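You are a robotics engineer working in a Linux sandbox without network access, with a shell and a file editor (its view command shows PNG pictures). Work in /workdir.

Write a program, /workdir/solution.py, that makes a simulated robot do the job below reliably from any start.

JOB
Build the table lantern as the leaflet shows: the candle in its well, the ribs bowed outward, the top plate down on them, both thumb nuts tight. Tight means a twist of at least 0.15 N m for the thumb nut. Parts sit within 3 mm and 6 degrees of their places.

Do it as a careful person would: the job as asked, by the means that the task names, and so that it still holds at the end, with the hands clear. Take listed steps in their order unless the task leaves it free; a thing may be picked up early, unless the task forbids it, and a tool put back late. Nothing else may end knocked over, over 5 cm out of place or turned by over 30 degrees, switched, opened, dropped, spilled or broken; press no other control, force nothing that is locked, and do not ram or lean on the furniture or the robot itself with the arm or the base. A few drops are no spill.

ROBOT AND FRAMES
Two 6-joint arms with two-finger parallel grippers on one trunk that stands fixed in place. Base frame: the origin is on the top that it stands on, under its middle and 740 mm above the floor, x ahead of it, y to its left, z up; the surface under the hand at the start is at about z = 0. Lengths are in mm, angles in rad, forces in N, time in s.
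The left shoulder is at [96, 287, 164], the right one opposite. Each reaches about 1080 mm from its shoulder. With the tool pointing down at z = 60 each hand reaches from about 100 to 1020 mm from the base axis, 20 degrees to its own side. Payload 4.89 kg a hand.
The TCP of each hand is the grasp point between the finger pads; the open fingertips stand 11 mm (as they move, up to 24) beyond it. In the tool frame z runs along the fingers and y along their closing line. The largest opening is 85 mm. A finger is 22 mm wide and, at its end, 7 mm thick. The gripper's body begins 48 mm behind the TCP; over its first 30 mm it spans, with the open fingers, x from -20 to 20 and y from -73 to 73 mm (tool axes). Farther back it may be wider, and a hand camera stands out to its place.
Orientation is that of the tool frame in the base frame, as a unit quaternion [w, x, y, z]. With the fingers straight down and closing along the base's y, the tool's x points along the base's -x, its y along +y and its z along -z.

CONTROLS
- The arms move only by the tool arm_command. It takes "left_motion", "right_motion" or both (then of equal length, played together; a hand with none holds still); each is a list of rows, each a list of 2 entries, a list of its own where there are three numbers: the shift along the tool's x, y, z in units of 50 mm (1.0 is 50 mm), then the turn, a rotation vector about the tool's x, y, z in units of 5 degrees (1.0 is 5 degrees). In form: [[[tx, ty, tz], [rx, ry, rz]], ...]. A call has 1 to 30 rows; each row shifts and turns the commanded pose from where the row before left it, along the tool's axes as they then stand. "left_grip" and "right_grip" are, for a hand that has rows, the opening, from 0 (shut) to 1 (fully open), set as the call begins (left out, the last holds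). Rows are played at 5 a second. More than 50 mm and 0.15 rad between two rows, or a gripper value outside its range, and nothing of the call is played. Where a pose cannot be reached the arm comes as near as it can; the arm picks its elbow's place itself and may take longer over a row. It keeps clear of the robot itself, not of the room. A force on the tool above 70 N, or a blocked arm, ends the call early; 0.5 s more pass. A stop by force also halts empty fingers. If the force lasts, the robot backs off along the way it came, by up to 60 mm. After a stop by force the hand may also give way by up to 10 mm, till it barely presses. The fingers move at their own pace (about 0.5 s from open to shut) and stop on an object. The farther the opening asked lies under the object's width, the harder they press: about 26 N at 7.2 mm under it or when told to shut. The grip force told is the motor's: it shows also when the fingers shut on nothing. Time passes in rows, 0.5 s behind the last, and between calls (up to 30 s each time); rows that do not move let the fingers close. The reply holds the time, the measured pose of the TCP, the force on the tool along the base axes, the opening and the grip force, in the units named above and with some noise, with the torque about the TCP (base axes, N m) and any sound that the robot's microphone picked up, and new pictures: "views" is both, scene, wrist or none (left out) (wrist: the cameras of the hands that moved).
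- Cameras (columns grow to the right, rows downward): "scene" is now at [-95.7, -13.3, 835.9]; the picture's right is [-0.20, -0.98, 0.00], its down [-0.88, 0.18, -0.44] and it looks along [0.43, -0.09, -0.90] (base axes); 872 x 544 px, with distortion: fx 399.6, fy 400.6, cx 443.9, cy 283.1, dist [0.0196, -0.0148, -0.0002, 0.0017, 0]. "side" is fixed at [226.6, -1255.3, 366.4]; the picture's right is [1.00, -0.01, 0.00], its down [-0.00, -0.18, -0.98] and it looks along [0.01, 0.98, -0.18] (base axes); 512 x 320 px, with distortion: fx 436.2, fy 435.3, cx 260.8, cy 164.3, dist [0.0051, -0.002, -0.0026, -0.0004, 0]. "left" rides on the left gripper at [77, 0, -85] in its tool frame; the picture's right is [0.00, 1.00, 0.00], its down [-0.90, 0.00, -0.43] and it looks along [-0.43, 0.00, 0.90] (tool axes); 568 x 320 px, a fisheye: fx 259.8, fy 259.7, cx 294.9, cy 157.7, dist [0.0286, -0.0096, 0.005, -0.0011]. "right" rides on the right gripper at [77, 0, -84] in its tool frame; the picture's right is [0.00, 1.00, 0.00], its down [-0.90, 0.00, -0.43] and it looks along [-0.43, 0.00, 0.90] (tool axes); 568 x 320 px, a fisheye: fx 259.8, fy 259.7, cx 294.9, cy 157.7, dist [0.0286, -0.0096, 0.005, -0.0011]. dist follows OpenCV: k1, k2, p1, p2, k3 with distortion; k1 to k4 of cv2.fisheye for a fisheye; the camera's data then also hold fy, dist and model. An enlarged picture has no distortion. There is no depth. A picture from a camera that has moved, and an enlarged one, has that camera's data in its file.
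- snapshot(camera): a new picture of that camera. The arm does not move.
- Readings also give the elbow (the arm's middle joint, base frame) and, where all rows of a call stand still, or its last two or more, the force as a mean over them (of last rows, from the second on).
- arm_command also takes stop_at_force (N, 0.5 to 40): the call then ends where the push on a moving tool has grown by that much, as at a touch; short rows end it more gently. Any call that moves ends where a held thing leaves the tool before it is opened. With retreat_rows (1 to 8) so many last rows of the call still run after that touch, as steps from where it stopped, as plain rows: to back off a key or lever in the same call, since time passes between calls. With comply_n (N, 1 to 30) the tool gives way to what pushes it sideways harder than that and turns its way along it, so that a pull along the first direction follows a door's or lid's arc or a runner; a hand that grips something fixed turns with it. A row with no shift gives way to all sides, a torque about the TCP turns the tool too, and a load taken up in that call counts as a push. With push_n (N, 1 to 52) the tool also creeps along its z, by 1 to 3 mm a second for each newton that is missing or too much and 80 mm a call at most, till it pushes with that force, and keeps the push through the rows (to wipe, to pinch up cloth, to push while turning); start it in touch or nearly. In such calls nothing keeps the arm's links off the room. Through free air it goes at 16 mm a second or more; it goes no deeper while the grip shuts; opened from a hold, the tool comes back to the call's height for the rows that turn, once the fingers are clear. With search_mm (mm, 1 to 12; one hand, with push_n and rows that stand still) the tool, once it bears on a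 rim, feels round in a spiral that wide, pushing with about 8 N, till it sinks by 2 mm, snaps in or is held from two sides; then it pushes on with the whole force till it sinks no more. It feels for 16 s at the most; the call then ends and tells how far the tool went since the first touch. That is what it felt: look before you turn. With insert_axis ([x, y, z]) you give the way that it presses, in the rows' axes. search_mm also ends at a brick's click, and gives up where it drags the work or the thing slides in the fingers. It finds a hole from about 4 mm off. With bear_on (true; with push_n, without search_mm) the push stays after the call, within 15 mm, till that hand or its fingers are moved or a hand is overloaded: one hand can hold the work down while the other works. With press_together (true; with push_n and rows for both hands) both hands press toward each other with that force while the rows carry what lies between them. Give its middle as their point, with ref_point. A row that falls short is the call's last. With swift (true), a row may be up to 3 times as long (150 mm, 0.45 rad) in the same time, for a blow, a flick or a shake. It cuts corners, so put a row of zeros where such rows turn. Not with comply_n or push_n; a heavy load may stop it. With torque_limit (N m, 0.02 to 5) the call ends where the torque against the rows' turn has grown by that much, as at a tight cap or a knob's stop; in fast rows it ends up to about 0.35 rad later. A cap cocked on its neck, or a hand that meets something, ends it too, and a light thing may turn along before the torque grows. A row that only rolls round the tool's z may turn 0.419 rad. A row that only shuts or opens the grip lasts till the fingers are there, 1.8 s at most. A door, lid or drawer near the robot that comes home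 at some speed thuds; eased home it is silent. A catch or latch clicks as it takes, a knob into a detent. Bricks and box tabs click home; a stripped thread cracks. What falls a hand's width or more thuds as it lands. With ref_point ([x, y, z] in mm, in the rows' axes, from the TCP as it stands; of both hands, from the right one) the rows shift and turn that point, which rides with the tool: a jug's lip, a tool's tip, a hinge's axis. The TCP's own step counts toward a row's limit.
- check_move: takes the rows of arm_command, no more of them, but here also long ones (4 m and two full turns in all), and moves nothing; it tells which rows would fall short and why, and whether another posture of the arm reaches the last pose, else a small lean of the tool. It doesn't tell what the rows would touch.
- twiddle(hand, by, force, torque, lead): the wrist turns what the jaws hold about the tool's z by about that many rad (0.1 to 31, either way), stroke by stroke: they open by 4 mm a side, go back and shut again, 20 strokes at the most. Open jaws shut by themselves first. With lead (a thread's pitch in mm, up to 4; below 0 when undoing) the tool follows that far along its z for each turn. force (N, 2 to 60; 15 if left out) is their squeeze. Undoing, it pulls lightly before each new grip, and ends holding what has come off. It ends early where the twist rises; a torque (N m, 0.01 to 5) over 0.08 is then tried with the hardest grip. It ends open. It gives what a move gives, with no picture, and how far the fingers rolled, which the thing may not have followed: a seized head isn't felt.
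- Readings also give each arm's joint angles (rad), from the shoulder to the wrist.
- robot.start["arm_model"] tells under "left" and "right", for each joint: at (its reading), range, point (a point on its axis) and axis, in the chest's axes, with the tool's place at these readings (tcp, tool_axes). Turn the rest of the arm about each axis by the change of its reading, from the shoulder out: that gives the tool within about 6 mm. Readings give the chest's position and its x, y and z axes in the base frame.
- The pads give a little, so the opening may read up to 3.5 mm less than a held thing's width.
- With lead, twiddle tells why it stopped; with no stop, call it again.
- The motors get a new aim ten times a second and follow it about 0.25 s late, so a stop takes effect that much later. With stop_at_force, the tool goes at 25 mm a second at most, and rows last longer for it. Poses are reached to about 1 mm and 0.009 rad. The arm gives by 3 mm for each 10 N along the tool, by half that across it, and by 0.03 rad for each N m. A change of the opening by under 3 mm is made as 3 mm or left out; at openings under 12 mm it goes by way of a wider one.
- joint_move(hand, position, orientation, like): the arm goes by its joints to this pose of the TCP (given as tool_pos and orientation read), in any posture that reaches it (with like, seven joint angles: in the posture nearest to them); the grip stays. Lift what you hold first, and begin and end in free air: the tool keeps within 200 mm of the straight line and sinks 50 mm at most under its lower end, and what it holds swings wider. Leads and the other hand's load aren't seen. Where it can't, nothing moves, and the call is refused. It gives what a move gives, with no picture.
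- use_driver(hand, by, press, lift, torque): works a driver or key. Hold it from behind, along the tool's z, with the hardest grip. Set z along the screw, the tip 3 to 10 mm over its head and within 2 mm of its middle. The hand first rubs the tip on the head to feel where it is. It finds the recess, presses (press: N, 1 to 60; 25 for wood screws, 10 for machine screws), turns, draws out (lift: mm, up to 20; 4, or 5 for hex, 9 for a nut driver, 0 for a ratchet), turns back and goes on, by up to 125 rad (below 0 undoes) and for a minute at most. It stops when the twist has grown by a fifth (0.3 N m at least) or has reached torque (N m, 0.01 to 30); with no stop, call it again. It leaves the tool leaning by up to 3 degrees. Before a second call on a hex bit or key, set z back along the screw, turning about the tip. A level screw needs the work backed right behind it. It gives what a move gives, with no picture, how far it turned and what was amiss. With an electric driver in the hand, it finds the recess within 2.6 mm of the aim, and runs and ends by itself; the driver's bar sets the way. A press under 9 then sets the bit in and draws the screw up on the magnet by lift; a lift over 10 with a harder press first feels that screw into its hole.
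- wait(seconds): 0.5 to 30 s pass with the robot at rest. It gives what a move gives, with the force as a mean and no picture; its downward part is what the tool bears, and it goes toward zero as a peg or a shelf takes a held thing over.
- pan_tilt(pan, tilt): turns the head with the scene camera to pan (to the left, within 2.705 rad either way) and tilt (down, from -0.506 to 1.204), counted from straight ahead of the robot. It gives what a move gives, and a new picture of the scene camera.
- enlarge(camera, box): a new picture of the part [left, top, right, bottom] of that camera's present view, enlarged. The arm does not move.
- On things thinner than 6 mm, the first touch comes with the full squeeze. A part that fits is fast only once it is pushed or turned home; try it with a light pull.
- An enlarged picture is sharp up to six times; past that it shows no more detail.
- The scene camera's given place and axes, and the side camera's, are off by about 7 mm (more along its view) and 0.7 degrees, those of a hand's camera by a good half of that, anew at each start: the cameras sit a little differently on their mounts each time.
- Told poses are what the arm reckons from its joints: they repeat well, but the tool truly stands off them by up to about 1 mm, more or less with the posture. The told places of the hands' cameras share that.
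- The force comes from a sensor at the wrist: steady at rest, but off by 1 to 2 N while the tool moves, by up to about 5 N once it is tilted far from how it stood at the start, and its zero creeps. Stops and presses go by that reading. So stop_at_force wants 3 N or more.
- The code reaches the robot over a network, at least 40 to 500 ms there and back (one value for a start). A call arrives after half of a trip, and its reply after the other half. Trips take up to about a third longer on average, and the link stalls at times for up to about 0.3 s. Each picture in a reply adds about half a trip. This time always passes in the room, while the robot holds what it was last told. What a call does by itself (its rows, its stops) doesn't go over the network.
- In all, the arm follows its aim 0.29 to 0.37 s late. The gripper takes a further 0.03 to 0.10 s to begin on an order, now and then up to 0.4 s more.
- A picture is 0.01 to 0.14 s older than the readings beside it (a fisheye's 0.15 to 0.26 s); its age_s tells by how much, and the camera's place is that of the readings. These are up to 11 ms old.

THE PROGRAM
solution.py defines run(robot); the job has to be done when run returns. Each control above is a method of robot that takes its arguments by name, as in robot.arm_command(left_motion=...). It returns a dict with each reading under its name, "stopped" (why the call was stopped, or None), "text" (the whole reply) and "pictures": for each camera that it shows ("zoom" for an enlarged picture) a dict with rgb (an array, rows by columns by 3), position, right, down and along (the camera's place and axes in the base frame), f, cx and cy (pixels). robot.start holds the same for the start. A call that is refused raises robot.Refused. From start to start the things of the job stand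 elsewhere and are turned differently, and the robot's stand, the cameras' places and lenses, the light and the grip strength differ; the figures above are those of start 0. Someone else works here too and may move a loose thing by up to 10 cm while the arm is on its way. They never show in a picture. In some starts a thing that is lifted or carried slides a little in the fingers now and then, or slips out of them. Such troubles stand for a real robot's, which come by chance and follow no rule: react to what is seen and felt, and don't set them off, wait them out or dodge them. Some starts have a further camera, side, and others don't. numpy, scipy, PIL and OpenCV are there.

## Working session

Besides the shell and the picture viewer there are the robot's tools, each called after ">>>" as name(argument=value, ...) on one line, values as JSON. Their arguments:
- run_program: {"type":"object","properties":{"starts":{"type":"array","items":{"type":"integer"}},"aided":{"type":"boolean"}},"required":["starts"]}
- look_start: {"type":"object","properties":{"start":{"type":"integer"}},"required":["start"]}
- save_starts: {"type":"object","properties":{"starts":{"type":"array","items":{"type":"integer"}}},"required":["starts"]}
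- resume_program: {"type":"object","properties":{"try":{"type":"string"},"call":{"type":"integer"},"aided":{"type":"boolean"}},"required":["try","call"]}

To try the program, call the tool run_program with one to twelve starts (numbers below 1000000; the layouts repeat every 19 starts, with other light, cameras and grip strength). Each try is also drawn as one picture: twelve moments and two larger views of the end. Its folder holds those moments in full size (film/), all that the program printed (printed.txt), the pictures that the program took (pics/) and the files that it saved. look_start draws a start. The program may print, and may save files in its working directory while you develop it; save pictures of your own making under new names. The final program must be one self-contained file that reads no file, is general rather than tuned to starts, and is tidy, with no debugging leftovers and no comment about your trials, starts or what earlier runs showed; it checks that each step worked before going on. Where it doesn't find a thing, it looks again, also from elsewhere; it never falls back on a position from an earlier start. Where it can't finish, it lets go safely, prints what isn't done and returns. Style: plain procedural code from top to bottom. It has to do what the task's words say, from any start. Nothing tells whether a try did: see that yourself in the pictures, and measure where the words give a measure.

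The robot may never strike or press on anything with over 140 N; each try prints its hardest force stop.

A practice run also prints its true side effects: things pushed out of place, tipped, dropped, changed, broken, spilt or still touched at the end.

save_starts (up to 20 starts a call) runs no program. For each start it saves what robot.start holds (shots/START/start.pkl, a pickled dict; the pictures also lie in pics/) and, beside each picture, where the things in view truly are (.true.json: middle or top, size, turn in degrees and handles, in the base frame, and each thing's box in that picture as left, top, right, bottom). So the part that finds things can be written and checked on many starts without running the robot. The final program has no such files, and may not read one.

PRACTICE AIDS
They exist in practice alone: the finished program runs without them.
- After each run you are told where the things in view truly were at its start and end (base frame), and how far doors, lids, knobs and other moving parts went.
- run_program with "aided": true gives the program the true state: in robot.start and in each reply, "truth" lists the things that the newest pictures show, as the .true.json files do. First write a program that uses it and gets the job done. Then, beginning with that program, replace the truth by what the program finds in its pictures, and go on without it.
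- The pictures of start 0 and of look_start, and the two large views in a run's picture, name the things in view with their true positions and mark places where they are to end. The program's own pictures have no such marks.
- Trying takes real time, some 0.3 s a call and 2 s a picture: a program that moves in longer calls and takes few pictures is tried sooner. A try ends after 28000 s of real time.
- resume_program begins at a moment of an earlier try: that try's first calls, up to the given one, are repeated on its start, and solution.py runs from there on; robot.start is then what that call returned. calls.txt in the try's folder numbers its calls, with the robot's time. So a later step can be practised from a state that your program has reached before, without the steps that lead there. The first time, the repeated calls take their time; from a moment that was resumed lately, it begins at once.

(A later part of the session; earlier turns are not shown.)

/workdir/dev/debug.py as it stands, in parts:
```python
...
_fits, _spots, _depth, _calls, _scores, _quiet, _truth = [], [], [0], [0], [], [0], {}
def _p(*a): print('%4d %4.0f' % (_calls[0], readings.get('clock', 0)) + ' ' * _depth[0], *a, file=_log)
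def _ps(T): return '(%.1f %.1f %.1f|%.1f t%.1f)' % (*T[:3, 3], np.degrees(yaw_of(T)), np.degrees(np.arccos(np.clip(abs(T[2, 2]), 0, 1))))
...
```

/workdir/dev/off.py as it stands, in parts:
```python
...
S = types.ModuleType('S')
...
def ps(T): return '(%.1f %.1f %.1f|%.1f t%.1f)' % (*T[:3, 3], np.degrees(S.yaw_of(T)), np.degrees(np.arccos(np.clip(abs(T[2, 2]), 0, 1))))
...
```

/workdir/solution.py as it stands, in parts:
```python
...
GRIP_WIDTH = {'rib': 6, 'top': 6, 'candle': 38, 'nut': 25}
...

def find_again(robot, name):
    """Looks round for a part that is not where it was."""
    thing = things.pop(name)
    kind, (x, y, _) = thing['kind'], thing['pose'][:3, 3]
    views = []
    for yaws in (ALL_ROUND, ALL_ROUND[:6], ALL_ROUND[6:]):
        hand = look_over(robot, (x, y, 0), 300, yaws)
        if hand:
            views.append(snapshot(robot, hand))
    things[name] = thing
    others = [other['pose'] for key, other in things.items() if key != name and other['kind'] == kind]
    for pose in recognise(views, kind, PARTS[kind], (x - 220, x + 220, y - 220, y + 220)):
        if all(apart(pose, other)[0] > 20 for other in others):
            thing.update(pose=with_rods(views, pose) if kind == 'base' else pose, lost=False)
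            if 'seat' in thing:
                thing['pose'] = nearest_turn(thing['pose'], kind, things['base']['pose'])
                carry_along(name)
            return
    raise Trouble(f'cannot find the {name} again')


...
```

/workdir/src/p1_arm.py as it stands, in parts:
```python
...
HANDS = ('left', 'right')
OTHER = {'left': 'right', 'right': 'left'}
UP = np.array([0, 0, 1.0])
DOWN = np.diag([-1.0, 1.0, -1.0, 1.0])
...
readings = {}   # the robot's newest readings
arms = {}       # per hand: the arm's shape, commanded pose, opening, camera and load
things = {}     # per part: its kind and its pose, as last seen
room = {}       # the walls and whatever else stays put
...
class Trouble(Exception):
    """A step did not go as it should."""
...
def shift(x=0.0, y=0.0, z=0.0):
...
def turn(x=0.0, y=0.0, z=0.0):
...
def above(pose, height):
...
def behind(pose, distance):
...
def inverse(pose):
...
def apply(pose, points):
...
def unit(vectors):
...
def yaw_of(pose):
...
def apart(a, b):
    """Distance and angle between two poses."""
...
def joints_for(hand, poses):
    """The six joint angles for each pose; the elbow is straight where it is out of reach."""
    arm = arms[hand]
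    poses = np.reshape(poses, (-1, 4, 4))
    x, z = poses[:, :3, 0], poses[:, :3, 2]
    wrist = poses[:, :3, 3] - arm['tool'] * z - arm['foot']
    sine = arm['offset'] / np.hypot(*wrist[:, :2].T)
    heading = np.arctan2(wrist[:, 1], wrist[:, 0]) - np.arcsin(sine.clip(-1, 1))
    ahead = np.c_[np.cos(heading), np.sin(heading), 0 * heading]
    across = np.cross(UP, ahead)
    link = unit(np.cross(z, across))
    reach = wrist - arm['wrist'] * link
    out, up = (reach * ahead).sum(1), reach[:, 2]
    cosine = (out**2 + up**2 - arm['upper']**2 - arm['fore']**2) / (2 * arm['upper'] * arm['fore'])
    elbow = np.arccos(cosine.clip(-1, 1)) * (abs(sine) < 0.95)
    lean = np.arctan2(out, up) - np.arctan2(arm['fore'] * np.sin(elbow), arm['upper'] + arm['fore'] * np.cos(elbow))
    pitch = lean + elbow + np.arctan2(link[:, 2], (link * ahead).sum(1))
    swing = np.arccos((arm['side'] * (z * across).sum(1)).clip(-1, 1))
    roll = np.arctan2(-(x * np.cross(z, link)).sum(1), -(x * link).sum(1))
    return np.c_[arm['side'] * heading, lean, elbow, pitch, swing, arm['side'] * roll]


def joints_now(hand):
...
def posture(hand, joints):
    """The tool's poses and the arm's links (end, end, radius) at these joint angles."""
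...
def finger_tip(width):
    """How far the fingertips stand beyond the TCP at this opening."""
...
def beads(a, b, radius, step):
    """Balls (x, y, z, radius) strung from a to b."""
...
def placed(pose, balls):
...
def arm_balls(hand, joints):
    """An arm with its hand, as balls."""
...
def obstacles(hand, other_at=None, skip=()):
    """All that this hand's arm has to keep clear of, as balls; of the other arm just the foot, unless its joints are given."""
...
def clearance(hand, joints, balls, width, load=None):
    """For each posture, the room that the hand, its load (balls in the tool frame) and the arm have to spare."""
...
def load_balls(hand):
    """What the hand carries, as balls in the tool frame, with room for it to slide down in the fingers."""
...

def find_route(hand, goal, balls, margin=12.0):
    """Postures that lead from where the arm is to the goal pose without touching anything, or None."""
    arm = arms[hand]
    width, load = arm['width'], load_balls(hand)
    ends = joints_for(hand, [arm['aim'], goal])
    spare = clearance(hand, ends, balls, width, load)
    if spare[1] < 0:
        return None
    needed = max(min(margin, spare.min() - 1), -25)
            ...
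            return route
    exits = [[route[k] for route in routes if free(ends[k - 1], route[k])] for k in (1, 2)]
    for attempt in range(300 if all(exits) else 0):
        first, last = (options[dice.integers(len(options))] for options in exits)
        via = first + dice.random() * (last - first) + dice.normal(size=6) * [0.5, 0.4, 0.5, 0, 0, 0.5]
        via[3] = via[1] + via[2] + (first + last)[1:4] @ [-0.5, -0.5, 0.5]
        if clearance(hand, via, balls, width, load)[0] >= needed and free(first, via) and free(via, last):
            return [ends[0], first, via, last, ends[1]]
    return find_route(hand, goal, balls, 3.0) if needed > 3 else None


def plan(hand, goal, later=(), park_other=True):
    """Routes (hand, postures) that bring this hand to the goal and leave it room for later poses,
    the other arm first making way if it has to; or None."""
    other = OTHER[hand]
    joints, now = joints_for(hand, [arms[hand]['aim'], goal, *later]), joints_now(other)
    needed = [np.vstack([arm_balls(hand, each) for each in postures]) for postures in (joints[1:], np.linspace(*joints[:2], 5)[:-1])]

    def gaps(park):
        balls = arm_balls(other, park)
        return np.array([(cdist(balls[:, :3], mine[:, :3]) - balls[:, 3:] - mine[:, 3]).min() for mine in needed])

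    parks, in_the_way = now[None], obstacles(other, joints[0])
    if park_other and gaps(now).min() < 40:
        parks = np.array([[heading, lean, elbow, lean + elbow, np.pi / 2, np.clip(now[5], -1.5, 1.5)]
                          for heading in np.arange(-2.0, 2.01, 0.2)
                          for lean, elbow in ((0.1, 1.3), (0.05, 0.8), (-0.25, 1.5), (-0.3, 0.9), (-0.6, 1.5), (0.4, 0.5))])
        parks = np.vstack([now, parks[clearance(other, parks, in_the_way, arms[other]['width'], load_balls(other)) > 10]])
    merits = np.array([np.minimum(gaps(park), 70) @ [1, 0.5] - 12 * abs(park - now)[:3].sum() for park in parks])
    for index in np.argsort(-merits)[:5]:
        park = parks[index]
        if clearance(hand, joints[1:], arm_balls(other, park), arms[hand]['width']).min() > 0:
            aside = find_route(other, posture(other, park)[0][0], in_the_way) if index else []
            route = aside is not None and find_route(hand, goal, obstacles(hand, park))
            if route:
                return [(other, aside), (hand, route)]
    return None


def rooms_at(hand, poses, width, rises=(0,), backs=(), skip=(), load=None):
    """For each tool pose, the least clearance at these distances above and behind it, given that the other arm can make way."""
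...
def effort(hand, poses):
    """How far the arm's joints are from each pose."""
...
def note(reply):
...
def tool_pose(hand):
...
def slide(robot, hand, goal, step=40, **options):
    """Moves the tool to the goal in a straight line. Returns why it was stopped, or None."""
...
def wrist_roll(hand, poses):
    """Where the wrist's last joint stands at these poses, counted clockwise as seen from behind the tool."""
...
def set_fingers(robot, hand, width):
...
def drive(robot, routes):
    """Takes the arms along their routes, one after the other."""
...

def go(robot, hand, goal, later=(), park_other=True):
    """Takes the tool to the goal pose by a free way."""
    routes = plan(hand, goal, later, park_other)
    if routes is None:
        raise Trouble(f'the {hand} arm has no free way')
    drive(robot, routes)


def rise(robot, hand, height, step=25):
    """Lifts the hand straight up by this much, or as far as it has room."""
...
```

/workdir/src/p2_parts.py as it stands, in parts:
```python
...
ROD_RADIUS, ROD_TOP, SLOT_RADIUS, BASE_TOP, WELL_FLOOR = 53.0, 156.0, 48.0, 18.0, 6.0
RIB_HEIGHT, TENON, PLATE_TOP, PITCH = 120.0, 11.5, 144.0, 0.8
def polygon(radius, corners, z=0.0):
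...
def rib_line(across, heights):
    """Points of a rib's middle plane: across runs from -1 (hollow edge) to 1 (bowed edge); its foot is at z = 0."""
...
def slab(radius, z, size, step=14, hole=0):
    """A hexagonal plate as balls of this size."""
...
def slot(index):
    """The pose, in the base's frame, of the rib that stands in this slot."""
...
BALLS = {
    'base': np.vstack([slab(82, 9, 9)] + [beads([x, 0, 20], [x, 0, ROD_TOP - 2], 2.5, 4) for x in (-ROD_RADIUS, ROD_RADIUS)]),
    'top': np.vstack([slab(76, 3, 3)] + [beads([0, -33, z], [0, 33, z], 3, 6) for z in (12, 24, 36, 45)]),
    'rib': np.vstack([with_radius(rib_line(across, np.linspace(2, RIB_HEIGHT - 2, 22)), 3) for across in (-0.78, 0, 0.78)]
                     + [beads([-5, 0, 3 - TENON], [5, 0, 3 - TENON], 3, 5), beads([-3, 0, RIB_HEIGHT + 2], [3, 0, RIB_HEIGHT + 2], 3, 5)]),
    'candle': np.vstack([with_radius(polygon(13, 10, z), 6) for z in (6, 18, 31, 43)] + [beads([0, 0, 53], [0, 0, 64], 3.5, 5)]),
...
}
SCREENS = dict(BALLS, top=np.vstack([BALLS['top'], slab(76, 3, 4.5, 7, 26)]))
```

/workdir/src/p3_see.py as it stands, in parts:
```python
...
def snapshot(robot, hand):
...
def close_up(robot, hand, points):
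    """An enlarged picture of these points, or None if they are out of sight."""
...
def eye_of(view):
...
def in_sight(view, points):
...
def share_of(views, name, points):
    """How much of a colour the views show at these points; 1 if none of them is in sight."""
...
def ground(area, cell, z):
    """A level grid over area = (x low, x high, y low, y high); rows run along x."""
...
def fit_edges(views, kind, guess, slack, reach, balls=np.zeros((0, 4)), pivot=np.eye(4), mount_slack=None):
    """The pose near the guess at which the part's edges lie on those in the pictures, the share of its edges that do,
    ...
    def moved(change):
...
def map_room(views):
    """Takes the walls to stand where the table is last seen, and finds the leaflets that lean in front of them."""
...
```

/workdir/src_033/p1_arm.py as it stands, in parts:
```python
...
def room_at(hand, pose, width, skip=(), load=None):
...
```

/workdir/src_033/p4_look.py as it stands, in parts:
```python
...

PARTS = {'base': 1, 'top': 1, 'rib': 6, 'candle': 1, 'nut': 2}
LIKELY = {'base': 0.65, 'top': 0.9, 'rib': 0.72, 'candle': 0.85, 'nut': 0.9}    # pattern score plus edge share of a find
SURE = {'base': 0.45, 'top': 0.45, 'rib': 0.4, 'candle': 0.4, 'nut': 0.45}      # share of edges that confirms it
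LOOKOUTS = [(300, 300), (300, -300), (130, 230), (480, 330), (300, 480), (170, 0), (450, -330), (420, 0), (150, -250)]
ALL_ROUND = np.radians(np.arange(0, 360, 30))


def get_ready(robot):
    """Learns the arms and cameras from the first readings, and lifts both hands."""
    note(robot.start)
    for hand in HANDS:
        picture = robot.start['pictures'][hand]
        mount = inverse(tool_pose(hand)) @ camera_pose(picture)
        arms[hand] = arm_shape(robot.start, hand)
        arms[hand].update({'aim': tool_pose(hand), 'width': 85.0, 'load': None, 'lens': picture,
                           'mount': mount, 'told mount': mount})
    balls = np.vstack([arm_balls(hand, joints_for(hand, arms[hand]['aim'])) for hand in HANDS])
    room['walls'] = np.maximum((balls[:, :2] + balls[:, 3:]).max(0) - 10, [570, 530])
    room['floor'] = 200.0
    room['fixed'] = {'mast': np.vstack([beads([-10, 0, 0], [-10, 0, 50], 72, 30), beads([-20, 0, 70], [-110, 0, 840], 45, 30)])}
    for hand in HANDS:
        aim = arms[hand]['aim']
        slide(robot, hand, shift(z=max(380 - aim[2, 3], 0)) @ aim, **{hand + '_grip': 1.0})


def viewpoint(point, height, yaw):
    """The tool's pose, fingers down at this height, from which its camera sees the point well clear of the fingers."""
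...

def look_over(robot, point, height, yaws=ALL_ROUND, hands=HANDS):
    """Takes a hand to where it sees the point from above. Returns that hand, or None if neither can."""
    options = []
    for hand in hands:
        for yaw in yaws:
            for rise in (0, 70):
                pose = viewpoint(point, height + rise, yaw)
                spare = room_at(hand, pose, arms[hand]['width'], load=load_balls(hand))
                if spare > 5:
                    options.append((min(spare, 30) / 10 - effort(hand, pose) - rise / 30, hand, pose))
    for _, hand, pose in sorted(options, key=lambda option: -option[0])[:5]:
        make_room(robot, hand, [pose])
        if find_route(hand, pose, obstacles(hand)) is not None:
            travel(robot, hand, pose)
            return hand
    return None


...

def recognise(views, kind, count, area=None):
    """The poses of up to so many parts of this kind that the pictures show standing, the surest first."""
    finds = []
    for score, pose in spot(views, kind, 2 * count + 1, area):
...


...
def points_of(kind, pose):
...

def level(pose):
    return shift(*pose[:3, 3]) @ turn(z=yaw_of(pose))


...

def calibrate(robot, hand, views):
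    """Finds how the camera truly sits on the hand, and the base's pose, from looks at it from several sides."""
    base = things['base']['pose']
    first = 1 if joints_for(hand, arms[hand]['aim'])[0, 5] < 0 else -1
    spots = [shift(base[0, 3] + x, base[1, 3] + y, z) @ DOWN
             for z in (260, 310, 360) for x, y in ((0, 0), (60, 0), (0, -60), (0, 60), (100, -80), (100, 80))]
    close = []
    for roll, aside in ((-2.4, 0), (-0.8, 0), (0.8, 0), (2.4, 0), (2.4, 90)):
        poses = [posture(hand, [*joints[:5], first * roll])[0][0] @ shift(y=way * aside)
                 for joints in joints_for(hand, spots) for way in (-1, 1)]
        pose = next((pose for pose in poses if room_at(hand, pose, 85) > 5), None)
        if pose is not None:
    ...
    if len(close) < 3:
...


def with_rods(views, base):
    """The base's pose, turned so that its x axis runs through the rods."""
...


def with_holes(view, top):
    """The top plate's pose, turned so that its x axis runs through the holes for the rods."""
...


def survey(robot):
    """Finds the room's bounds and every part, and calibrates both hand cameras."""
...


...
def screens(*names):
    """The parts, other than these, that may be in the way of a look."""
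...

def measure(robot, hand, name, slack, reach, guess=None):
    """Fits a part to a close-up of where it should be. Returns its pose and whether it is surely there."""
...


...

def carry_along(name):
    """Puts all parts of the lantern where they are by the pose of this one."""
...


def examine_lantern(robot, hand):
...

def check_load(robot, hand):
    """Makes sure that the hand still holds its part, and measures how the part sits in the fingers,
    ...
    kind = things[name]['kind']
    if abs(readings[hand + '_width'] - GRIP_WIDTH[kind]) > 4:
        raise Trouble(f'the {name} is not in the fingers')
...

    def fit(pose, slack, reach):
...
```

```bash
cd /workdir; cat > src/p5_do.py <<'E'
# ---------------------------------------------------------------- choosing a grasp

ENTRY = {'rib': TENON, 'top': ROD_TOP - BASE_TOP - RIB_HEIGHT, 'candle': BASE_TOP - WELL_FLOOR,
         'nut': ROD_TOP - PLATE_TOP}                             # how far it goes in, or down the rods
PROUD = {'rib': 2.5, 'top': 2.5, 'candle': 2.5, 'nut': 9}        # how far above its seat it may stay when put
LOOK_FROM = {'rib': 75, 'top': 130, 'candle': 110, 'nut': 60}    # how far behind its grasp the hand looks at it
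NUT_GRASP = shift(z=27) @ turn(z=np.pi / 12) @ DOWN


def opening(kind, grasp):
    return grip_width(kind, grasp) + {'rib': 11, 'top': 24, 'candle': 16, 'nut': 14}[kind]


def usual_grasps(kind):
    """Ways to take a standing part from above: the tool's pose in the part's frame."""
    if kind == 'rib':
        return [shift(out, 0, RIB_HEIGHT - depth) @ DOWN for out, depth in ((20, 15), (20, 10), (14, 2), (8, -7))]
    if kind == 'top':
        return [shift(z=36) @ turn(z=yaw) @ DOWN for yaw in (-np.pi / 2, np.pi / 2)]
    return [turn(z=yaw) @ (shift(z=40) @ DOWN if kind == 'candle' else above(NUT_GRASP, -1)) for yaw in ALL_ROUND]


def pinches(kind):
    """Where fingers can shut on a part: a point between them, their closing line, and how far they reach below the point."""
    if kind == 'rib':
        heights = np.array([15, 30, 45, 56, 105])
        middles = rib_line(0, heights)
        across = unit(np.cross([0, 1, 0], rib_line(0, heights + 1) - middles))
        return ([(middle, [0, 1, 0], reach) for middle in middles for reach in (5, 14)]
                + [(middle, line, reach) for middle, line in zip(middles[1:4], across[1:4]) for reach in (2, 8)])
    if kind == 'top':
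        return [([0, 0, 36], [1, 0, 0], 24)]
    if kind == 'candle':
        return [([0, 0, z], line, reach) for line in polygon(1, 12)[:6] for z, reach in ((32, 15), (25, 8))]
    return [([0, 0, 10.5], line, reach) for line in polygon(1, 24)[1:12:2] for reach in (3.3, 8.5)]


def other_grasps(kind, pose):
    """Ways to take a part however it lies, also with the hand aslant."""
    grasps = []
    for point, line, reach in pinches(kind):
        for y in np.outer([1, -1], pose[:3, :3] @ line):
            z = unit(y[2] * y - UP)
            steep = shift(*apply(pose, point))
            steep[:3, :3] = np.c_[np.cross(y, z), y, z]
            for tilt in (0, 0.4, -0.4, 0.8, -0.8) if abs(y[2]) < 0.75 else ():
                aside = -11 * tilt / 0.8   # the more aslant, the more it is the finger's corner that reaches down
                grasp = inverse(pose) @ steep @ shift(z=reach - (11 - abs(aside)) * abs(np.sin(tilt))) @ turn(y=tilt)
                grasps.append(grasp @ shift(-aside, 0, -finger_tip(grip_width(kind, grasp))))
    return grasps


def room_to_put(hand, name, grasp, seats):
    """The hand's clearance at each seat (in the base's frame). Parts are put only with the hand about upright."""
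    if grasp[2, 2] > -0.93:
        return np.full(len(seats), -1000)
    goals = things['base']['pose'] @ np.array(seats) @ grasp
    return rooms_at(hand, goals, opening(things[name]['kind'], grasp), (0, 30, 80), skip=[name])


def righting_tilt(grasp):
    """The hand's tilt about its closing line at which a part in this grasp is upright."""
    return np.arctan2(grasp[2, 0], -grasp[2, 2])


def grasp_merit(hand, name, grasp, seats):
    """How good it is to take the part like this. A grasp that needs changing before the part is put counts less."""
    kind, goal = things[name]['kind'], things[name]['pose'] @ grasp
    take_room = rooms_at(hand, goal, opening(kind, grasp), (0, 30, 60), (20, 45, LOOK_FROM[kind]), [name])[0]
    if take_room < 1:
        return -np.inf
    lowest = goal[2, 3] + finger_tip(0) * goal[2, 2] - 11 * abs(goal[2, 0])
    merit = min(take_room, 15) / 3 - (lowest - things[name]['pose'][2, 3]) / 2 - effort(hand, behind(goal, 75))[0] / 2
    put_room = room_to_put(hand, name, grasp, seats).max()
    if put_room > 1 and (kind != 'nut' or grasp[2, 2] < -0.99):
        return merit + min(put_room, 6)
    if kind != 'rib':
        return merit - 20 - 6 * righting_tilt(grasp)**2
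    return merit - 20 + 10 * goal[2, 2]**2 if grasp[2, 3] + finger_tip(6) * grasp[2, 2] < 65 else -np.inf


def choose(kind, seats, whim):
    """The part to take next, with the hand and the grasp. The larger the whim, the more the choice is left to chance."""
    fallen = [name for name in loose(kind) if not standing(things[name]['pose'])]
    rounds = [(fallen, True), ([name for name in loose(kind) if name not in fallen], False), (loose(kind), True)]
    for names, aslant in rounds:
        options = [(grasp_merit(hand, name, grasp, seats) + whim * dice.normal(), hand, name, grasp) for name in names
                   for grasp in (other_grasps(kind, things[name]['pose']) if aslant else usual_grasps(kind)) for hand in HANDS]
        for merit, hand, name, grasp in sorted(options, key=lambda option: -option[0])[:8]:
            goal = things[name]['pose'] @ grasp
            if merit > -np.inf and plan(hand, behind(goal, LOOK_FROM[kind]), [goal], opening(kind, grasp)):
                return hand, name, grasp
    raise Trouble(f'neither hand can get at the {kind}')


# ---------------------------------------------------------------- taking and putting

def align(robot, hand, goal, tool=None, point=(0, 0, 0)):
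    """Nudges the hand until a point of the tool's frame stands where it is to be at the goal pose."""
    for _ in range(5):
        pose = tool_pose(hand)
        if tool is not None:
            pose[:3, :3] = tool[:3, :3]
        error = apply(goal, point) - apply(pose, point)
        if (abs(error) < [0.55, 0.55, 0.9]).all():
            break
        slide(robot, hand, shift(*error * 0.8) @ arms[hand]['aim'], 10)


def grab(robot, hand, name, grasp):
    """Goes to a part, looks at it and shuts the fingers on it."""
    arm, kind = arms[hand], things[name]['kind']
    goal, width = things[name]['pose'] @ grasp, opening(kind, grasp)
    set_fingers(robot, hand, width)
    go(robot, hand, behind(goal, LOOK_FROM[kind]), [goal])
    examine(robot, hand, name)
    goal = things[name]['pose'] @ grasp
    if rooms_at(hand, goal, width, backs=(20, 50), skip=[name])[0] < 0:
        raise Trouble(f'no room to take the {name}')
    slide(robot, hand, behind(goal, 50))
    align(robot, hand, behind(goal, 50))
    if slide(robot, hand, behind(arm['aim'], -50), 8, stop_at_force=10) and apart(tool_pose(hand), goal)[0] > 3:
        things[name]['lost'] = True
        raise Trouble(f'the fingers met something on the way to the {name}')
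    set_fingers(robot, hand, 0)
    hold = inverse(tool_pose(hand)) @ things[name]['pose']
    arm.update(load=name, hold=shift(y=-(hold @ grasp)[1, 3]) @ hold, mishaps=0)


def take(robot, hand, name, grasp):
    grab(robot, hand, name, grasp)
    check_load(robot, hand)
    slide(robot, hand, above(arms[hand]['aim'], 15), 4)
    slide(robot, hand, above(arms[hand]['aim'], 45), 15)


def let_go(robot, hand):
    """Opens the fingers round the part, and draws them off it."""
    arm = arms[hand]
    kind = things[arm['load']]['kind']
    arm['load'] = None
    set_fingers(robot, hand, opening(kind, inverse(arm['hold'])))
    slide(robot, hand, behind(arm['aim'], 40), 10)
    slide(robot, hand, behind(arm['aim'], LOOK_FROM[kind] - 40))


def line_up(robot, hand, seat):
    """Brings the part to just above where it enters its seat (in the base's frame)."""
    arm = arms[hand]
    name = arm['load']
    kind = things[name]['kind']

    def goal(height):
        pose = things['base']['pose'] @ seat @ inverse(arm['hold'])
        if rooms_at(hand, pose, grip_width(kind, inverse(arm['hold'])), skip=[name])[0] < -1:
            raise Trouble(f'no room to put the {name} as it sits in the fingers')
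        return above(pose, ENTRY[kind] + height)

    for height in (8, 2):
        check_load(robot, hand)
        examine_lantern(robot, hand)
        slide(robot, hand, goal(height), 10)
    tool = check_load(robot, hand)
    align(robot, hand, goal(2), tool, arm['hold'][:3, 3])


def put(robot, hand, seat):
    """Lowers the part into its seat until it is felt and seen to be in."""
    arm = arms[hand]
    name = arm['load']
    kind = things[name]['kind']
    goal = above(things['base']['pose'] @ seat, ENTRY[kind]) @ inverse(arm['hold'])
    go(robot, hand, above(goal, 45) @ shift(y=9), [goal])
    for offset in ((0, 0), (0, 0), (1.8, 0), (-1.8, 0), (0, 1.5), (0, -1.5), (3.5, 0), (-3.5, 0)):
        line_up(robot, hand, seat @ shift(*offset))
        touched = slide(robot, hand, above(arm['aim'], -ENTRY[kind] - 10), 1.5, stop_at_force=6)
        check_load(robot, hand)
        height = things[name]['pose'][2, 3] - seat[2, 3]
        if touched and height < PROUD[kind]:
            return
        slide(robot, hand, above(arm['aim'], ENTRY[kind] + 20 - height), 5)
    raise Trouble(f'the {name} does not go home')


def take_note_of_seat(name):
    """Counts a part as installed if, as last seen, it sits in a vacant seat."""
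    thing = things[name]
    kind = thing['kind']
    placing = inverse(things['base']['pose']) @ thing['pose']
    for seat in vacant(kind):
        off = inverse(seat) @ placing
        turned = abs(yaw_of(nearest_turn(off, kind, np.eye(4))))
        if np.hypot(*off[:2, 3]) < 2.5 and abs(off[2, 3]) < PROUD[kind] and off[2, 2] > np.cos(0.08) and (turned < 0.08 or kind == 'nut'):
            thing['seat'] = seat @ shift(z=off[2, 3]) @ turn(z=yaw_of(off)) if kind == 'nut' else seat
            thing['pose'] = things['base']['pose'] @ thing['seat']
            return


def check_seat(robot, hand, name):
    """Makes sure that a part that was let go sits in its seat."""
    thing = things[name]
    thing['lost'] = True
    examine_lantern(robot, hand)
    thing['pose'], sure = measure(robot, hand, name, [2, 2, 3, 0.03, 0.03, 0.03], 2)
    if sure:
        thing['lost'] = False
        take_note_of_seat(name)
    if 'seat' not in thing:
        raise Trouble(f'the {name} does not sit right')


# ---------------------------------------------------------------- changing a grasp

def set_down(robot, hand):
    """Sets the part down on a free spot of the table, upright if the grasp allows it, or else a quarter turn nearer to that."""
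    arm = arms[hand]
    name = arm['load']
    kind, grasp = things[name]['kind'], inverse(arm['hold'])
    upright = righting_tilt(grasp)
    tilt = next(tilt for tilt in (upright, upright - np.sign(upright) * np.pi / 2, 0) if abs(tilt) < 1)
    tool = turn(y=tilt) @ DOWN
    part = placed(tool @ arm['hold'], BALLS[kind])
    tool = shift(*-part[:, :2].mean(0), -(part[:, 2] - part[:, 3]).min()) @ tool
    middle = things['base']['pose'][:3, 3]
    spots = ground((150, 480, middle[1] - 330, middle[1] + 330), 25, 0).reshape(-1, 3)
    balls = obstacles(hand)
    free = (cdist(spots, balls[:, :3]) - balls[:, 3]).min(1) - np.ptp(BALLS[kind][:, :3], axis=0).max() / 2
    merits = np.minimum(free, 75) - 0.1 * np.linalg.norm(spots - [330, middle[1], 0], axis=1) + 3 * dice.normal(size=len(spots))
    for index in np.argsort(-merits)[:60]:
        goals = np.array([shift(*spots[index]) @ turn(z=yaw) @ tool for yaw in ALL_ROUND])
        spare = rooms_at(hand, goals, opening(kind, grasp), (6, 60), (40, LOOK_FROM[kind]), [name])
        goal = goals[(np.minimum(spare, 15) - effort(hand, goals)).argmax()]
        routes = free[index] > 20 and spare.max() > 8 and plan(hand, above(goal, 60), [above(goal, 6)])
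        if routes:
            drive(robot, routes)
            slide(robot, hand, above(goal, -40), 3, stop_at_force=5)
            return let_go(robot, hand)
    raise Trouble(f'nowhere to set the {name} down')


def hand_over(robot, giver, seats):
    """Passes a rib to the other hand, which takes it by its top."""
    taker, name = OTHER[giver], arms[giver]['load']
    held = inverse(arms[giver]['hold'])
    grasp = max(usual_grasps('rib'), key=lambda grasp: min(room_to_put(taker, name, grasp, seats).max(), 6) - grasp[2, 3] / 4)
    between = unit(held[:3, 2] + grasp[:3, 2])
    tipped = turn(*unit(np.cross(UP, between)) * np.arccos(-between[2])) @ shift(-16, 0, -RIB_HEIGHT / 2)
    middle = things['base']['pose'][:3, 3]
    spots = np.vstack([ground((230, 480, middle[1] - 300, middle[1] + 301), 75, z).reshape(-1, 3) for z in (130, 220, 310)])
    poses = np.array([shift(*spot) @ turn(z=yaw) @ tipped for spot in spots for yaw in ALL_ROUND])
    poses = poses[rooms_at(taker, poses @ grasp, 17, (0, 40), [LOOK_FROM['rib']], [name]) > 12]
    poses = poses[rooms_at(giver, poses @ held, 33, backs=[LOOK_FROM['rib']], load=load_balls(giver)) > 12]
    merits = (np.minimum(np.linalg.norm(poses[:, :2, 3] - middle[:2], axis=1), 200) - poses[:, 2, 3]) / 60
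    merits += 0.3 * dice.normal(size=len(poses)) - effort(giver, poses @ held) / 2
    for pose in poses[np.argsort(-merits)]:
        joints = joints_for(taker, [behind(pose @ grasp, back) for back in (0, 40, LOOK_FROM['rib'])])
        spare = clearance(taker, joints, arm_balls(giver, joints_for(giver, pose @ held)[0]), 17)
        routes = (spare > [0, 12, 12]).all() and plan(giver, pose @ held)
        if routes:
            drive(robot, routes)
            check_load(robot, giver)
            grab(robot, taker, name, grasp)
            check_load(robot, taker)
            return let_go(robot, giver)
    raise Trouble(f'the hands cannot meet to pass the {name}')


def install(robot, whim, kind, seats, count):
    """Takes a part of this kind and puts it into one of the seats, or changes the grasp on it first.
    Returns whether so many of its kind are installed."""
    if PARTS[kind] - len(loose(kind)) >= count:
        return True
    seats = vacant(kind, seats)
    if not any(arms[hand]['load'] for hand in HANDS):
        take(robot, *choose(kind, seats, whim))
    hand = next(hand for hand in HANDS if arms[hand]['load'])
    arm = arms[hand]
    name, grasp = arm['load'], inverse(arm['hold'])
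    spare = room_to_put(hand, name, grasp, seats)
    if arm['mishaps'] < 3 and spare.max() > 0:
        merits = np.minimum(spare, 6) - effort(hand, things['base']['pose'] @ np.array(seats) @ grasp) / 10
        put(robot, hand, seats[(merits + (spare > 0) * whim * dice.random(len(seats))).argmax()])
        let_go(robot, hand)
        check_seat(robot, hand, name)
    elif arm['mishaps'] < 3 and kind == 'rib':
        hand_over(robot, hand, seats)
    else:
        set_down(robot, hand)
    return 'seat' in things[name]


# ---------------------------------------------------------------- the nuts

def grip_nut(robot, hand, name, like):
    """Shuts the fingers on two flats of a nut that is on its rod, with the hand turned about like this."""
    thing = things[name]
    pose, sure = measure(robot, hand, name, [2, 2, 3, 0.01, 0.01, 0.2], 2)
    if not sure:
        things['top']['lost'] = True
        raise Trouble(f'cannot see the {name} on its rod')
    base = shift(*(pose - thing['pose'])[:2, 3]) @ things['base']['pose']
    thing.update(pose=level(pose), seat=inverse(base) @ level(pose))
    carry_along(name)
    goal = nearest_turn(thing['pose'], 'nut', like @ inverse(NUT_GRASP)) @ NUT_GRASP
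    slide(robot, hand, goal, 10)
    align(robot, hand, goal)
    set_fingers(robot, hand, 0)
    if abs(readings[hand + '_width'] - grip_width('nut', NUT_GRASP)) > 4:
        raise Trouble(f'the fingers have missed the {name}')


def free_stroke(hand, name):
    """The longest run of poses through which this hand can roll while it holds the nut."""
    joints = joints_for(hand, things[name]['pose'] @ NUT_GRASP)[0]
    poses = posture(hand, [[*joints[:5], arms[hand]['side'] * roll] for roll in np.linspace(-2.6, 2.85, 21)])[0]
    free = rooms_at(hand, poses, 39, (0, 60), skip=[name]) > 1
    return poses[max((run[free[run]] for run in np.split(np.arange(len(free)), np.flatnonzero(~free))), key=len)]


def screw_down(robot, whim, name):
    """Screws a nut down its rod, stroke by stroke, until it meets the top plate."""
    thing = things[name]
    strokes = {hand: free_stroke(hand, name) for hand in HANDS}
    hand = max(HANDS, key=lambda hand: len(strokes[hand]) - effort(hand, thing['pose'] @ NUT_GRASP)[0] + 3 * whim * dice.normal())
    if len(strokes[hand]) < 6:
        raise Trouble(f'no room to turn the {name}')
    arm, (first, last) = arms[hand], wrist_roll(hand, strokes[hand][[0, -1]])
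    set_fingers(robot, hand, 39)
    go(robot, hand, above(strokes[hand][0], 60), strokes[hand][::2])
    examine_lantern(robot, hand)
    for _ in range(int(75 / (last - first))):
        grip_nut(robot, hand, name, arm['aim'])
        hold, near = inverse(tool_pose(hand)) @ thing['pose'], thing['pose'][2, 3] < PLATE_TOP + 1.7
        stopped = roll(robot, hand, last, 0.15 if near else 0.3, push_n=6, torque_limit=0.1)
        thing['pose'] = level(tool_pose(hand) @ hold)
        thing['seat'] = inverse(things['base']['pose']) @ thing['pose']
        set_fingers(robot, hand, 39)
        if stopped and near:
            slide(robot, hand, above(arm['aim'], 60), 15)
            examine_lantern(robot, hand)
            return True
        slide(robot, hand, above(arm['aim'], 2))
        roll(robot, hand, first)
    raise Trouble(f'the {name} does not run down')


def working_poses(name, whim):
    """Ways to tighten a nut, the best first: the hand that turns it, the pose from which it does,
    and the pose in which the other hand bears on the top plate."""
    nut, top = things[name]['pose'], things['top']['pose']
    side = -np.sign((inverse(top) @ nut)[0, 3])
    rests = np.array([shift(*spot) @ turn(z=heading) @ turn(y=tilt) @ DOWN @ turn(z=spin) @ shift(z=-finger_tip(0))
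                      for spot in apply(top, [[28 * side, 48, 6], [28 * side, -48, 6]])
                      for heading in ALL_ROUND for tilt in (0.35, 0.55, 0.75) for spin in ALL_ROUND[::3]])
    grips = np.array([level(nut) @ turn(z=-yaw) @ NUT_GRASP for yaw in ALL_ROUND])
    options = []
    for hand in HANDS:
        other = OTHER[hand]
        alone = rooms_at(other, rests, 0, (25, 200))
        free, alone = rests[alone > 5], alone[alone > 5]
        joints, rolls = joints_for(other, above(free, 25)), wrist_roll(hand, grips)
        spare = np.array([clearance(other, joints, arm_balls(hand, posture), 0) for posture in joints_for(hand, grips)])
        spare = np.min([np.roll(spare, -step, 0) for step in range(-1, 5)], axis=0)
        spare[(rolls < -2.7) | (rolls > 1.1) | (rooms_at(hand, grips, 39, (3, 60), skip=[name]) < 0)] = -1
        for rest, gap, gaps in zip(free, alone, spare.T):
            if gaps.max() > 5:
                merit = min(gaps.max(), 35) + min(gap, 20) - 15 * rest[2, 2] - effort(other, rest)[0] + 3 * whim * dice.normal()
                options.append((merit, hand, grips[gaps.argmax()], rest))
    return [option[1:] for option in sorted(options, key=lambda option: -option[0])]


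def tighten(robot, whim, name):
    """One hand bears on the top plate, so that the lantern cannot turn, while the other twists the nut tight."""
    for hand in HANDS:
        set_fingers(robot, hand, 39)
    options = working_poses(name, whim)
    if not options:
        raise Trouble(f'the hands cannot both get at the {name}')
    hand, grip, rest = options[0]
    other = OTHER[hand]
    set_fingers(robot, other, 0)
    go(robot, hand, above(grip, 60), [grip])
    examine_lantern(robot, hand)
    go(robot, other, above(rest, 25), alone=True)
    if not slide(robot, other, above(rest, -8), 2, stop_at_force=5):
        raise Trouble('the fingers do not find the top plate')
    slide(robot, other, above(arms[other]['aim'], -4), 1)
    for twist in (0.24, 0.24, 0.24, 0.2, 0.2, 0.17):
        grip_nut(robot, hand, name, grip)
        reply = note(robot.twiddle(hand=hand, by=1.5, lead=PITCH, torque=twist, force=60))
        arms[hand].update(aim=tool_pose(hand), width=readings[hand + '_width'])
        set_fingers(robot, hand, 39)
        slide(robot, hand, above(arms[hand]['aim'], 60), 15)
        if 'rose to the torque asked for' in reply['text'].lower() + (reply['stopped'] or ''):
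            slide(robot, other, above(arms[other]['aim'], 30), 10)
            return True
    raise Trouble(f'the {name} does not get tight')


# ---------------------------------------------------------------- the job

def recover(robot):
    """After a mishap: frees the hands, and finds whatever has been dropped or moved."""
    for hand in HANDS:
        arm = arms[hand]
        arm['mishaps'] += 1
        if arm['load'] and (not holds(hand) or arm['load'] == arms[OTHER[hand]]['load'] and arm['mishaps'] == 1):
            things[arm['load']]['lost'] = True
            arm['load'] = None
        if not arm['load'] and readings[hand + '_gripper_force'] > 5 and readings[hand + '_width'] > 2:
            set_fingers(robot, hand, min(readings[hand + '_width'] + 14, 85))
    for hand in sorted(HANDS, key=lambda hand: arms[hand]['load'] is not None):
        aim = arms[hand]['aim']
        if not arms[hand]['load'] and aim[2, 2] > -0.95 and rooms_at(hand, behind(aim, 50), arms[hand]['width'])[0] > 0:
            slide(robot, hand, behind(aim, 50), 15)
        rise(robot, hand, np.clip(280 - aim[2, 3], 0, 150))
    held = [arms[hand]['load'] for hand in HANDS]
    for name in [name for name in things if things[name].get('lost') and name not in held]:
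        find_again(robot, name)
        if 'seat' not in things[name]:
            take_note_of_seat(name)


def persist(robot, step, *arguments):
    """Repeats a step until it says that it is done, and puts things right after each mishap."""
    mishaps, upset = 0, False
    for _ in range(16):
        try:
            if upset:
                recover(robot)
            upset = False
            if step(robot, max(mishaps - 1, 0), *arguments):
                return
        except (Trouble, robot.Refused) as trouble:
            print(trouble)
            mishaps, upset = mishaps + 1, True
    raise Trouble('too many mishaps')


def run(robot):
    get_ready(robot)
    survey(robot)
    persist(robot, install, 'candle', SEATS['candle'], 1)
    for count in range(1, 7):
        persist(robot, install, 'rib', SEATS['rib'][:3 if count <= 3 else 6], count)
    persist(robot, install, 'top', SEATS['top'], 1)
    for count in (1, 2):
        persist(robot, install, 'nut', SEATS['nut'], count)
    for step in (screw_down, tighten):
        for name in ('nut 1', 'nut 2'):
            persist(robot, step, name)
E
python3 - <<'E'
def rep(a,b,cnt=1):
    global s
    assert s.count(a)>=1,a
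    s=s.replace(a,b) if cnt==0 else s.replace(a,b,cnt)
p='/workdir/src/p1_arm.py'; s=open(p).read()
rep('''def plan(hand, goal, later=(), park_other=True):
    """Routes (hand, postures) that bring this hand to the goal and leave it room for later poses,
    the other arm first making way if it has to; or None."""
    other = OTHER[hand]
''','''def plan(hand, goal, later=(), width=None, alone=False):
    """Routes (hand, postures) that bring this hand to the goal and leave it room for later poses; or None.
    The other arm first makes way if it has to, unless this hand is to move alone."""
    other, width = OTHER[hand], width or arms[hand]['width']
''')
rep("if park_other and gaps(now).min() < 40:","if not alone and gaps(now).min() < 40:")
rep("arm_balls(other, park), arms[hand]['width']).min() > 0:","arm_balls(other, park), width).min() > (-5 if alone else 0):")
rep("aside = find_route(other, posture(other, park)[0][0], in_the_way) if index else []","aside = find_route(other, posture(other, park)[0][0], in_the_way, arms[other]['width']) if index else []")
rep("find_route(hand, goal, obstacles(hand, park))","find_route(hand, goal, obstacles(hand, park), width)")
rep("def find_route(hand, goal, balls, margin=12.0):","def find_route(hand, goal, balls, width, margin=12.0):")
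rep('''    arm = arms[hand]
    width, load = arm['width'], load_balls(hand)
''','''    arm, load = arms[hand], load_balls(hand)
''')
rep("find_route(hand, goal, balls, 3.0)","find_route(hand, goal, balls, width, 3.0)")
rep("def go(robot, hand, goal, later=(), park_other=True):","def go(robot, hand, goal, later=(), alone=False):")
rep("plan(hand, goal, later, park_other)","plan(hand, goal, later, alone=alone)")
open(p,'w').write(s)

p='/workdir/src/p5_do.py'; s=open(p).read()
rep("go(robot, hand, behind(goal, LOOK_FROM[kind]), [goal])","go(robot, hand, behind(goal, LOOK_FROM[kind]), [goal], alone=arms[OTHER[hand]]['load'] == name)")
open(p,'w').write(s)

p='/workdir/src/p2_parts.py'; s=open(p).read()
rep('''SCREENS = dict(BALLS, top=np.vstack([BALLS['top'], slab(76, 3, 4.5, 7, 26)]))
''','''SCREENS = dict(BALLS, top=np.vstack([BALLS['top'], slab(76, 3, 4.5, 7, 26)]))
PARTS = {'base': 1, 'top': 1, 'rib': 6, 'candle': 1, 'nut': 2}
ALL_ROUND = np.radians(np.arange(0, 360, 30))
SEATS = {   # in the base's frame
    'candle': [shift(z=WELL_FLOOR) @ turn(z=yaw) for yaw in np.radians(np.arange(0, 360, 15))],
    'rib': [slot(index) for index in range(6)],
    'top': [shift(z=BASE_TOP + RIB_HEIGHT) @ turn(z=yaw) for yaw in (0, np.pi)],
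    'nut': [shift(x, 0, PLATE_TOP) @ turn(z=yaw) for x in (-ROD_RADIUS, ROD_RADIUS) for yaw in ALL_ROUND],
}


def grip_width(kind, grasp):
    """How wide a part is between the fingers; a rib may also be held by its edges."""
    return 22 if kind == 'rib' and abs(grasp[0, 1]) > 0.7 else {'rib': 6, 'top': 6, 'candle': 38, 'nut': 25}[kind]


def standing(pose):
    return pose[2, 2] > np.cos(0.12)


def level(pose):
    return shift(*pose[:3, 3]) @ turn(z=yaw_of(pose))


def nearest_turn(pose, kind, like):
    """The same placing of a symmetrical part, with its frame turned as near as can be to that of another pose."""
    step = 2 * np.pi / {'rib': 1, 'top': 2, 'base': 2, 'nut': 12, 'candle': 360}[kind]
    return pose @ turn(z=step * np.round(yaw_of(inverse(pose) @ like) / step))


def loose(kind):
    return [name for name, thing in things.items() if thing['kind'] == kind and 'seat' not in thing]


def vacant(kind, seats=None):
    taken = [thing['seat'] for thing in things.values() if thing['kind'] == kind and 'seat' in thing]
    return [seat for seat in seats or SEATS[kind] if all(apart(seat, other)[0] > 20 for other in taken)]
''')
open(p,'w').write(s)

p='/workdir/src/p4_look.py'; s=open(p).read()
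rep("PARTS = {'base': 1, 'top': 1, 'rib': 6, 'candle': 1, 'nut': 2}\n","")
rep("ALL_ROUND = np.radians(np.arange(0, 360, 30))\n","")
rep("'width': 85.0, 'load': None,","'width': 85.0, 'load': None, 'mishaps': 0,")
rep("arm_balls(hand, joints_for(hand, arms[hand]['aim']))","arm_balls(hand, joints_now(hand))")
a=s.index("def look_over"); b=s.index("def recognise")
s=s[:a]+'''def look_over(robot, point, height, yaws=ALL_ROUND):
    """Takes a hand, an empty one if it can, to where it sees the point from above. Returns that hand, or None."""
    poses = np.array([viewpoint(point, height + more, yaw) for more in (0, 70) for yaw in yaws])
    options = []
    for hand in HANDS:
        spare = rooms_at(hand, poses, arms[hand]['width'], load=load_balls(hand))
        merits = np.minimum(spare, 30) / 10 - effort(hand, poses) - poses[:, 2, 3] / 30 - 20 * bool(arms[hand]['load'])
        options += [(merits[index], hand, poses[index]) for index in np.flatnonzero(spare > 5)]
    for _, hand, pose in sorted(options, key=lambda option: -option[0])[:5]:
        routes = plan(hand, pose)
        if routes:
            drive(robot, routes)
            return hand
    return None


def first_looks(robot):
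    """Pictures ahead and back from where the hands stand, to find the walls and the leaflets."""
    views = [snapshot(robot, hand) for hand in HANDS]
    map_room(views)
    for hand in HANDS:
        for roll in (2.7, -2.7, 2.0, -2.0, 1.4, -1.4):
            routes = plan(hand, posture(hand, [*joints_now(hand)[:5], roll])[0][0], alone=True)
            if routes:
                drive(robot, routes)
                views.append(snapshot(robot, hand))
                break
    map_room(views)
    return views


def confirm(views, kind, pose):
    """Fits a standing part to the pictures that show it best. Returns its pose and the share of edges that fit."""
    points = apply(pose, BALLS[kind][::3, :3])
    merits = np.array([in_sight(view, points).mean() / apart(eye_of(view), pose)[0] for view in views])
    best = [views[index] for index in np.argsort(-merits)[:4] if merits[index] > 0]
    pivot, fits = shift(12 * (kind == 'rib')), []
    for yaw in (0, 0.25, -0.25) if kind == 'rib' else (0,):
        guess = pose @ pivot @ turn(z=yaw) @ inverse(pivot)
        fits.append(fit_edges(best, kind, guess, [4, 4, 0, 0, 0, 0.15 * (kind != 'candle')], 4, pivot=pivot)[:2])
        if fits[-1][1] > 0.5:
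            break
    pose, share = max(fits, key=lambda fit: fit[1])
    return (with_handle(views, pose) if kind == 'top' else pose), share


'''+s[b:]
a=s.index("def level("); b=s.index("def calibrate")
s=s[:a]+s[b:]
rep("joints_for(hand, arms[hand]['aim'])[0, 5] < 0","joints_now(hand)[5] < 0")
rep("if room_at(hand, pose, 85) > 5)","if rooms_at(hand, pose, 85)[0] > 5)")
a=s.index("    close = []\n"); b=s.index("def with_rods")
s=s[:a]+'''    close = {0: [], 90: []}
    for roll, aside in ((-2.4, 0), (-0.8, 0), (0.8, 0), (2.4, 0), (2.4, 90)):
        poses = [posture(hand, [*joints[:5], first * roll])[0][0] @ shift(y=way * aside)
                 for joints in joints_for(hand, spots) for way in (-1, 1)]
        pose = next((pose for pose in poses if rooms_at(hand, pose, 85)[0] > 5), None)
        if pose is not None:
            go(robot, hand, pose)
            close[aside] += filter(None, [close_up(robot, hand, points_of('base', base))])
            views.append(snapshot(robot, hand))
    if len(close[0]) < 3:
        raise Trouble(f'the {hand} hand cannot look at the base')
    mount, both = arms[hand]['mount'], close[0] + close[90]
    # The look from aside tells how the camera is turned about the tool's axis; the rest is truer without it.
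    for chosen, reach, yaw_slack in ((both, 10, 0.2), (both, 2, 0.2), (close[0], 1.5, 0), (close[0], 1, 0)):
        base, share, error = fit_edges(chosen, 'base', base, [20, 20, 0.3, 0.01, 0.01, yaw_slack], reach,
                                       mount_slack=[4, 4, 4, 0.01, 0.01, 0.01])
        base = above(level(base), -base[2, 3])
        arms[hand]['mount'] = arms[hand]['mount'] @ error
    if share < 0.6:
        arms[hand]['mount'] = mount
        raise Trouble(f'the base does not show clearly to the {hand} hand')
    things['base']['pose'] = with_rods(both, base)


'''+s[b:]
a=s.index("def with_holes"); b=s.index("def survey")
s=s[:a]+'''def with_handle(views, top):
    """The top plate's pose, turned so that its y axis runs along the handle."""
    handle = beads([0, -26, 42], [0, 26, 42], 0, 3)[:, :3]
    return max((top @ turn(z=k * np.pi / 3) for k in range(3)), key=lambda pose: share_of(views, 'rib', apply(pose, handle)))


'''+s[b:]
a=s.index("def measure"); b=s.index("def carry_along")
s=s[:a]+'''def measure(robot, hand, name, slack, reach):
    """Fits a part to a close-up of where it should be. Returns its pose and whether it is surely there."""
    kind, guess = things[name]['kind'], things[name]['pose']
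    view = close_up(robot, hand, points_of(kind, guess))
    if view is None:
        return guess, False
    guesses = [guess @ turn(z=k * np.pi / 18) for k in range(3 if kind == 'nut' else 1)]
    pose, share, _ = max((fit_edges([view], kind, pose, slack, reach, screens(name)) for pose in guesses), key=lambda fit: fit[1])
    if share < 0.65:
        again = fit_edges([view], kind, pose, slack, 2 * reach, screens(name))
        pose, share = again[:2] if again[1] > share + 0.1 else (pose, share)
    return nearest_turn(pose, kind, guess), share > SURE[kind]


def examine(robot, hand, name):
    """Brings the pose of a part up to date, and makes sure that it is still where it was."""
    thing = things[name]
    kind, before = thing['kind'], thing['pose']
    upright = before[2, 2] > 0.9999
    spin = 0 if kind == 'candle' else 0.1
    pose, sure = measure(robot, hand, name, [5, 5, 0.5, 0.003, 0.003, spin] if upright else [3, 3, 3, 0.05, 0.05, spin], 4)
    thing['lost'] = not sure
    if sure:
        thing['pose'] = level(pose) if upright else pose
    distance, angle = apart(thing['pose'], before)
    if 'seat' in thing:
        carry_along(name)
    if not sure or distance > 8 or angle > 0.3:
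        raise Trouble(f'the {name} is not where it was')


'''+s[b:]
rep('''def check_load(''','''def holds(hand):
    arm = arms[hand]
    return abs(readings[hand + '_width'] - grip_width(things[arm['load']]['kind'], inverse(arm['hold']))) < 4


def check_load(''')
rep("if abs(readings[hand + '_width'] - GRIP_WIDTH[kind]) > 4:","if not holds(hand):")
s+='''

def find_again(robot, name):
    raise Trouble('no finder yet')
'''
open(p,'w').write(s)
E
cat > dev/x7.py <<'E'

def drop(robot, kind, seats, low, high):
    hand, name, grasp = choose(kind, seats, 0)
    take(robot, hand, name, grasp)
    start, base = things[name]['pose'][:3, 3], things['base']['pose'][:3, 3]
    for k in range(30):
        u = dice.random() ** 1.5
        goal = arms[hand]['aim'].copy()
        goal[:2, 3] += u * (base - start)[:2] + dice.normal(size=2) * 12
        goal[2, 3] += dice.uniform(low, high)
        routes = rooms_at(hand, goal, arms[hand]['width'], load=load_balls(hand))[0] > 3 and plan(hand, goal)
        if routes: break
    drive(robot, routes)
    arms[hand]['load'] = None
    _p('DROP', name, _ps(things[name]['pose']))
    set_fingers(robot, hand, opening(kind, grasp) - 6)
    rise(robot, hand, 100)
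    thing = things.pop(name)
    x, y, _ = thing['pose'][:3, 3]
    views, zooms = [], []
    for k in range(4):
        h = look_over(robot, (x, y, 0), 300, ALL_ROUND[3 * k:3 * k + 3])
        if h:
            views.append(snapshot(robot, h))
            tr = [t for t in _truth[_calls[0] - 0 if _calls[0] in _truth else max(_truth)] if {'rib': 'rib', 'nut': 'nut', 'candle': 'candle', 'top': 'top plate'}[kind] in t['name']]
            known = [apply(t['pose'], {'rib': [6, 0, 57], 'nut': [0, 0, 8]}[kind]) for t in things.values() if t['kind'] == kind] + _fallen
            tr = [t for t in tr if all(np.linalg.norm(t['centre'] - q) > 14 for q in known)]
            if tr:
                r = {'rib': 72, 'nut': 16, 'candle': 40, 'top': 80}[kind]
                zooms.append((tr[0], close_up(robot, h, tr[0]['centre'] + r * np.vstack([polygon(1, 8), [[0, 0, 0.5]]]))))
    if zooms: _fallen.append(np.array(zooms[0][0]['centre'])); print(name, 'from', thing['pose'][:3, 3].round(), {k: zooms[0][0][k] for k in ('centre', 'tilt', 'foot_top_z')})
    else: print(name, 'unseen')
    _drops.append(dict(name=name, kind=kind, last=thing['pose'], views=views, zooms=zooms, things=copy.deepcopy(things), room=copy.deepcopy(room), mount={h: arms[h]['mount'] for h in HANDS}))
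    if zooms: room['fixed']['fallen ' + name] = np.array([[*zooms[0][0]['centre'], {'rib': 50, 'nut': 13, 'candle': 30, 'top': 60}[kind]]])

_drops, _fallen = [], []
def run(robot):
    global dice
    dice = np.random.default_rng(int(abs(robot.start['left_tool_pos'][0] + robot.start['pictures']['left']['rgb'].sum())))
    get_ready(robot)
    survey(robot)
    for kind, low, high in (('nut', 0, 170), ('nut', 0, 170), ('candle', 0, 130), ('rib', -30, 100)):
        try: drop(robot, kind, SEATS[kind], low, high)
        except Trouble as e:
            print(kind, e)
            for h in HANDS: arms[h]['load'] = None; rise(robot, h, 100)
    for d in _drops:
        for v in d['views']: v.pop('tones', None)
    pickle.dump(_drops, open('drops.pkl', 'wb'))
E
sed -i "s/TRACE = '[^']*'/TRACE = 'calibrate choose take put look_over search screw_down tighten recover find_again hand_over set_down restore let_go check_seat'/" dev/build.sh; dev/build.sh dev/x7.py; cat > dev/t6.py <<'E'
import sys; sys.path.insert(0,'/workdir/dev')
from plan import *
for st,kind in ((104,'nut'),(112,'nut'),(101,'candle'),(102,'top')):
    L=load('033_start%d'%st); t=time.time()
    for h in S.HANDS: S.arms[h]['mishaps']=0
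    if st==102: S.arms['left']['aim']=S.shift(300,300,380)@S.DOWN
    try:
        h,n,g=S.choose(kind,S.vacant(kind),0); print(st,h,n,ps(g),ps(S.things[n]['pose']@g),S.righting_tilt(g),time.time()-t)
    except S.Trouble as e: print(st,e)
E
python3 dev/t6.py
```

```text
104 right nut 1 (0.0 0.0 26.0|-165.0 t0.0) (103.7 193.8 26.0|-169.9 t0.0) 0.0 14.88020133972168
112 right nut 2 (-1.1 4.2 28.5|-75.0 t22.9) (65.9 130.5 28.5|-69.2 t22.9) 0.39999999999999997 3.9262444972991943
101 left candle (3.3 -1.9 42.4|150.0 t22.9) (263.2 452.1 42.4|150.0 t22.9) 0.39999999999999997 1.1111319065093994
102 right top (0.0 0.0 36.0|-90.0 t0.0) (464.4 -337.0 36.0|-141.6 t0.0) 0.0 0.17016386985778809
```

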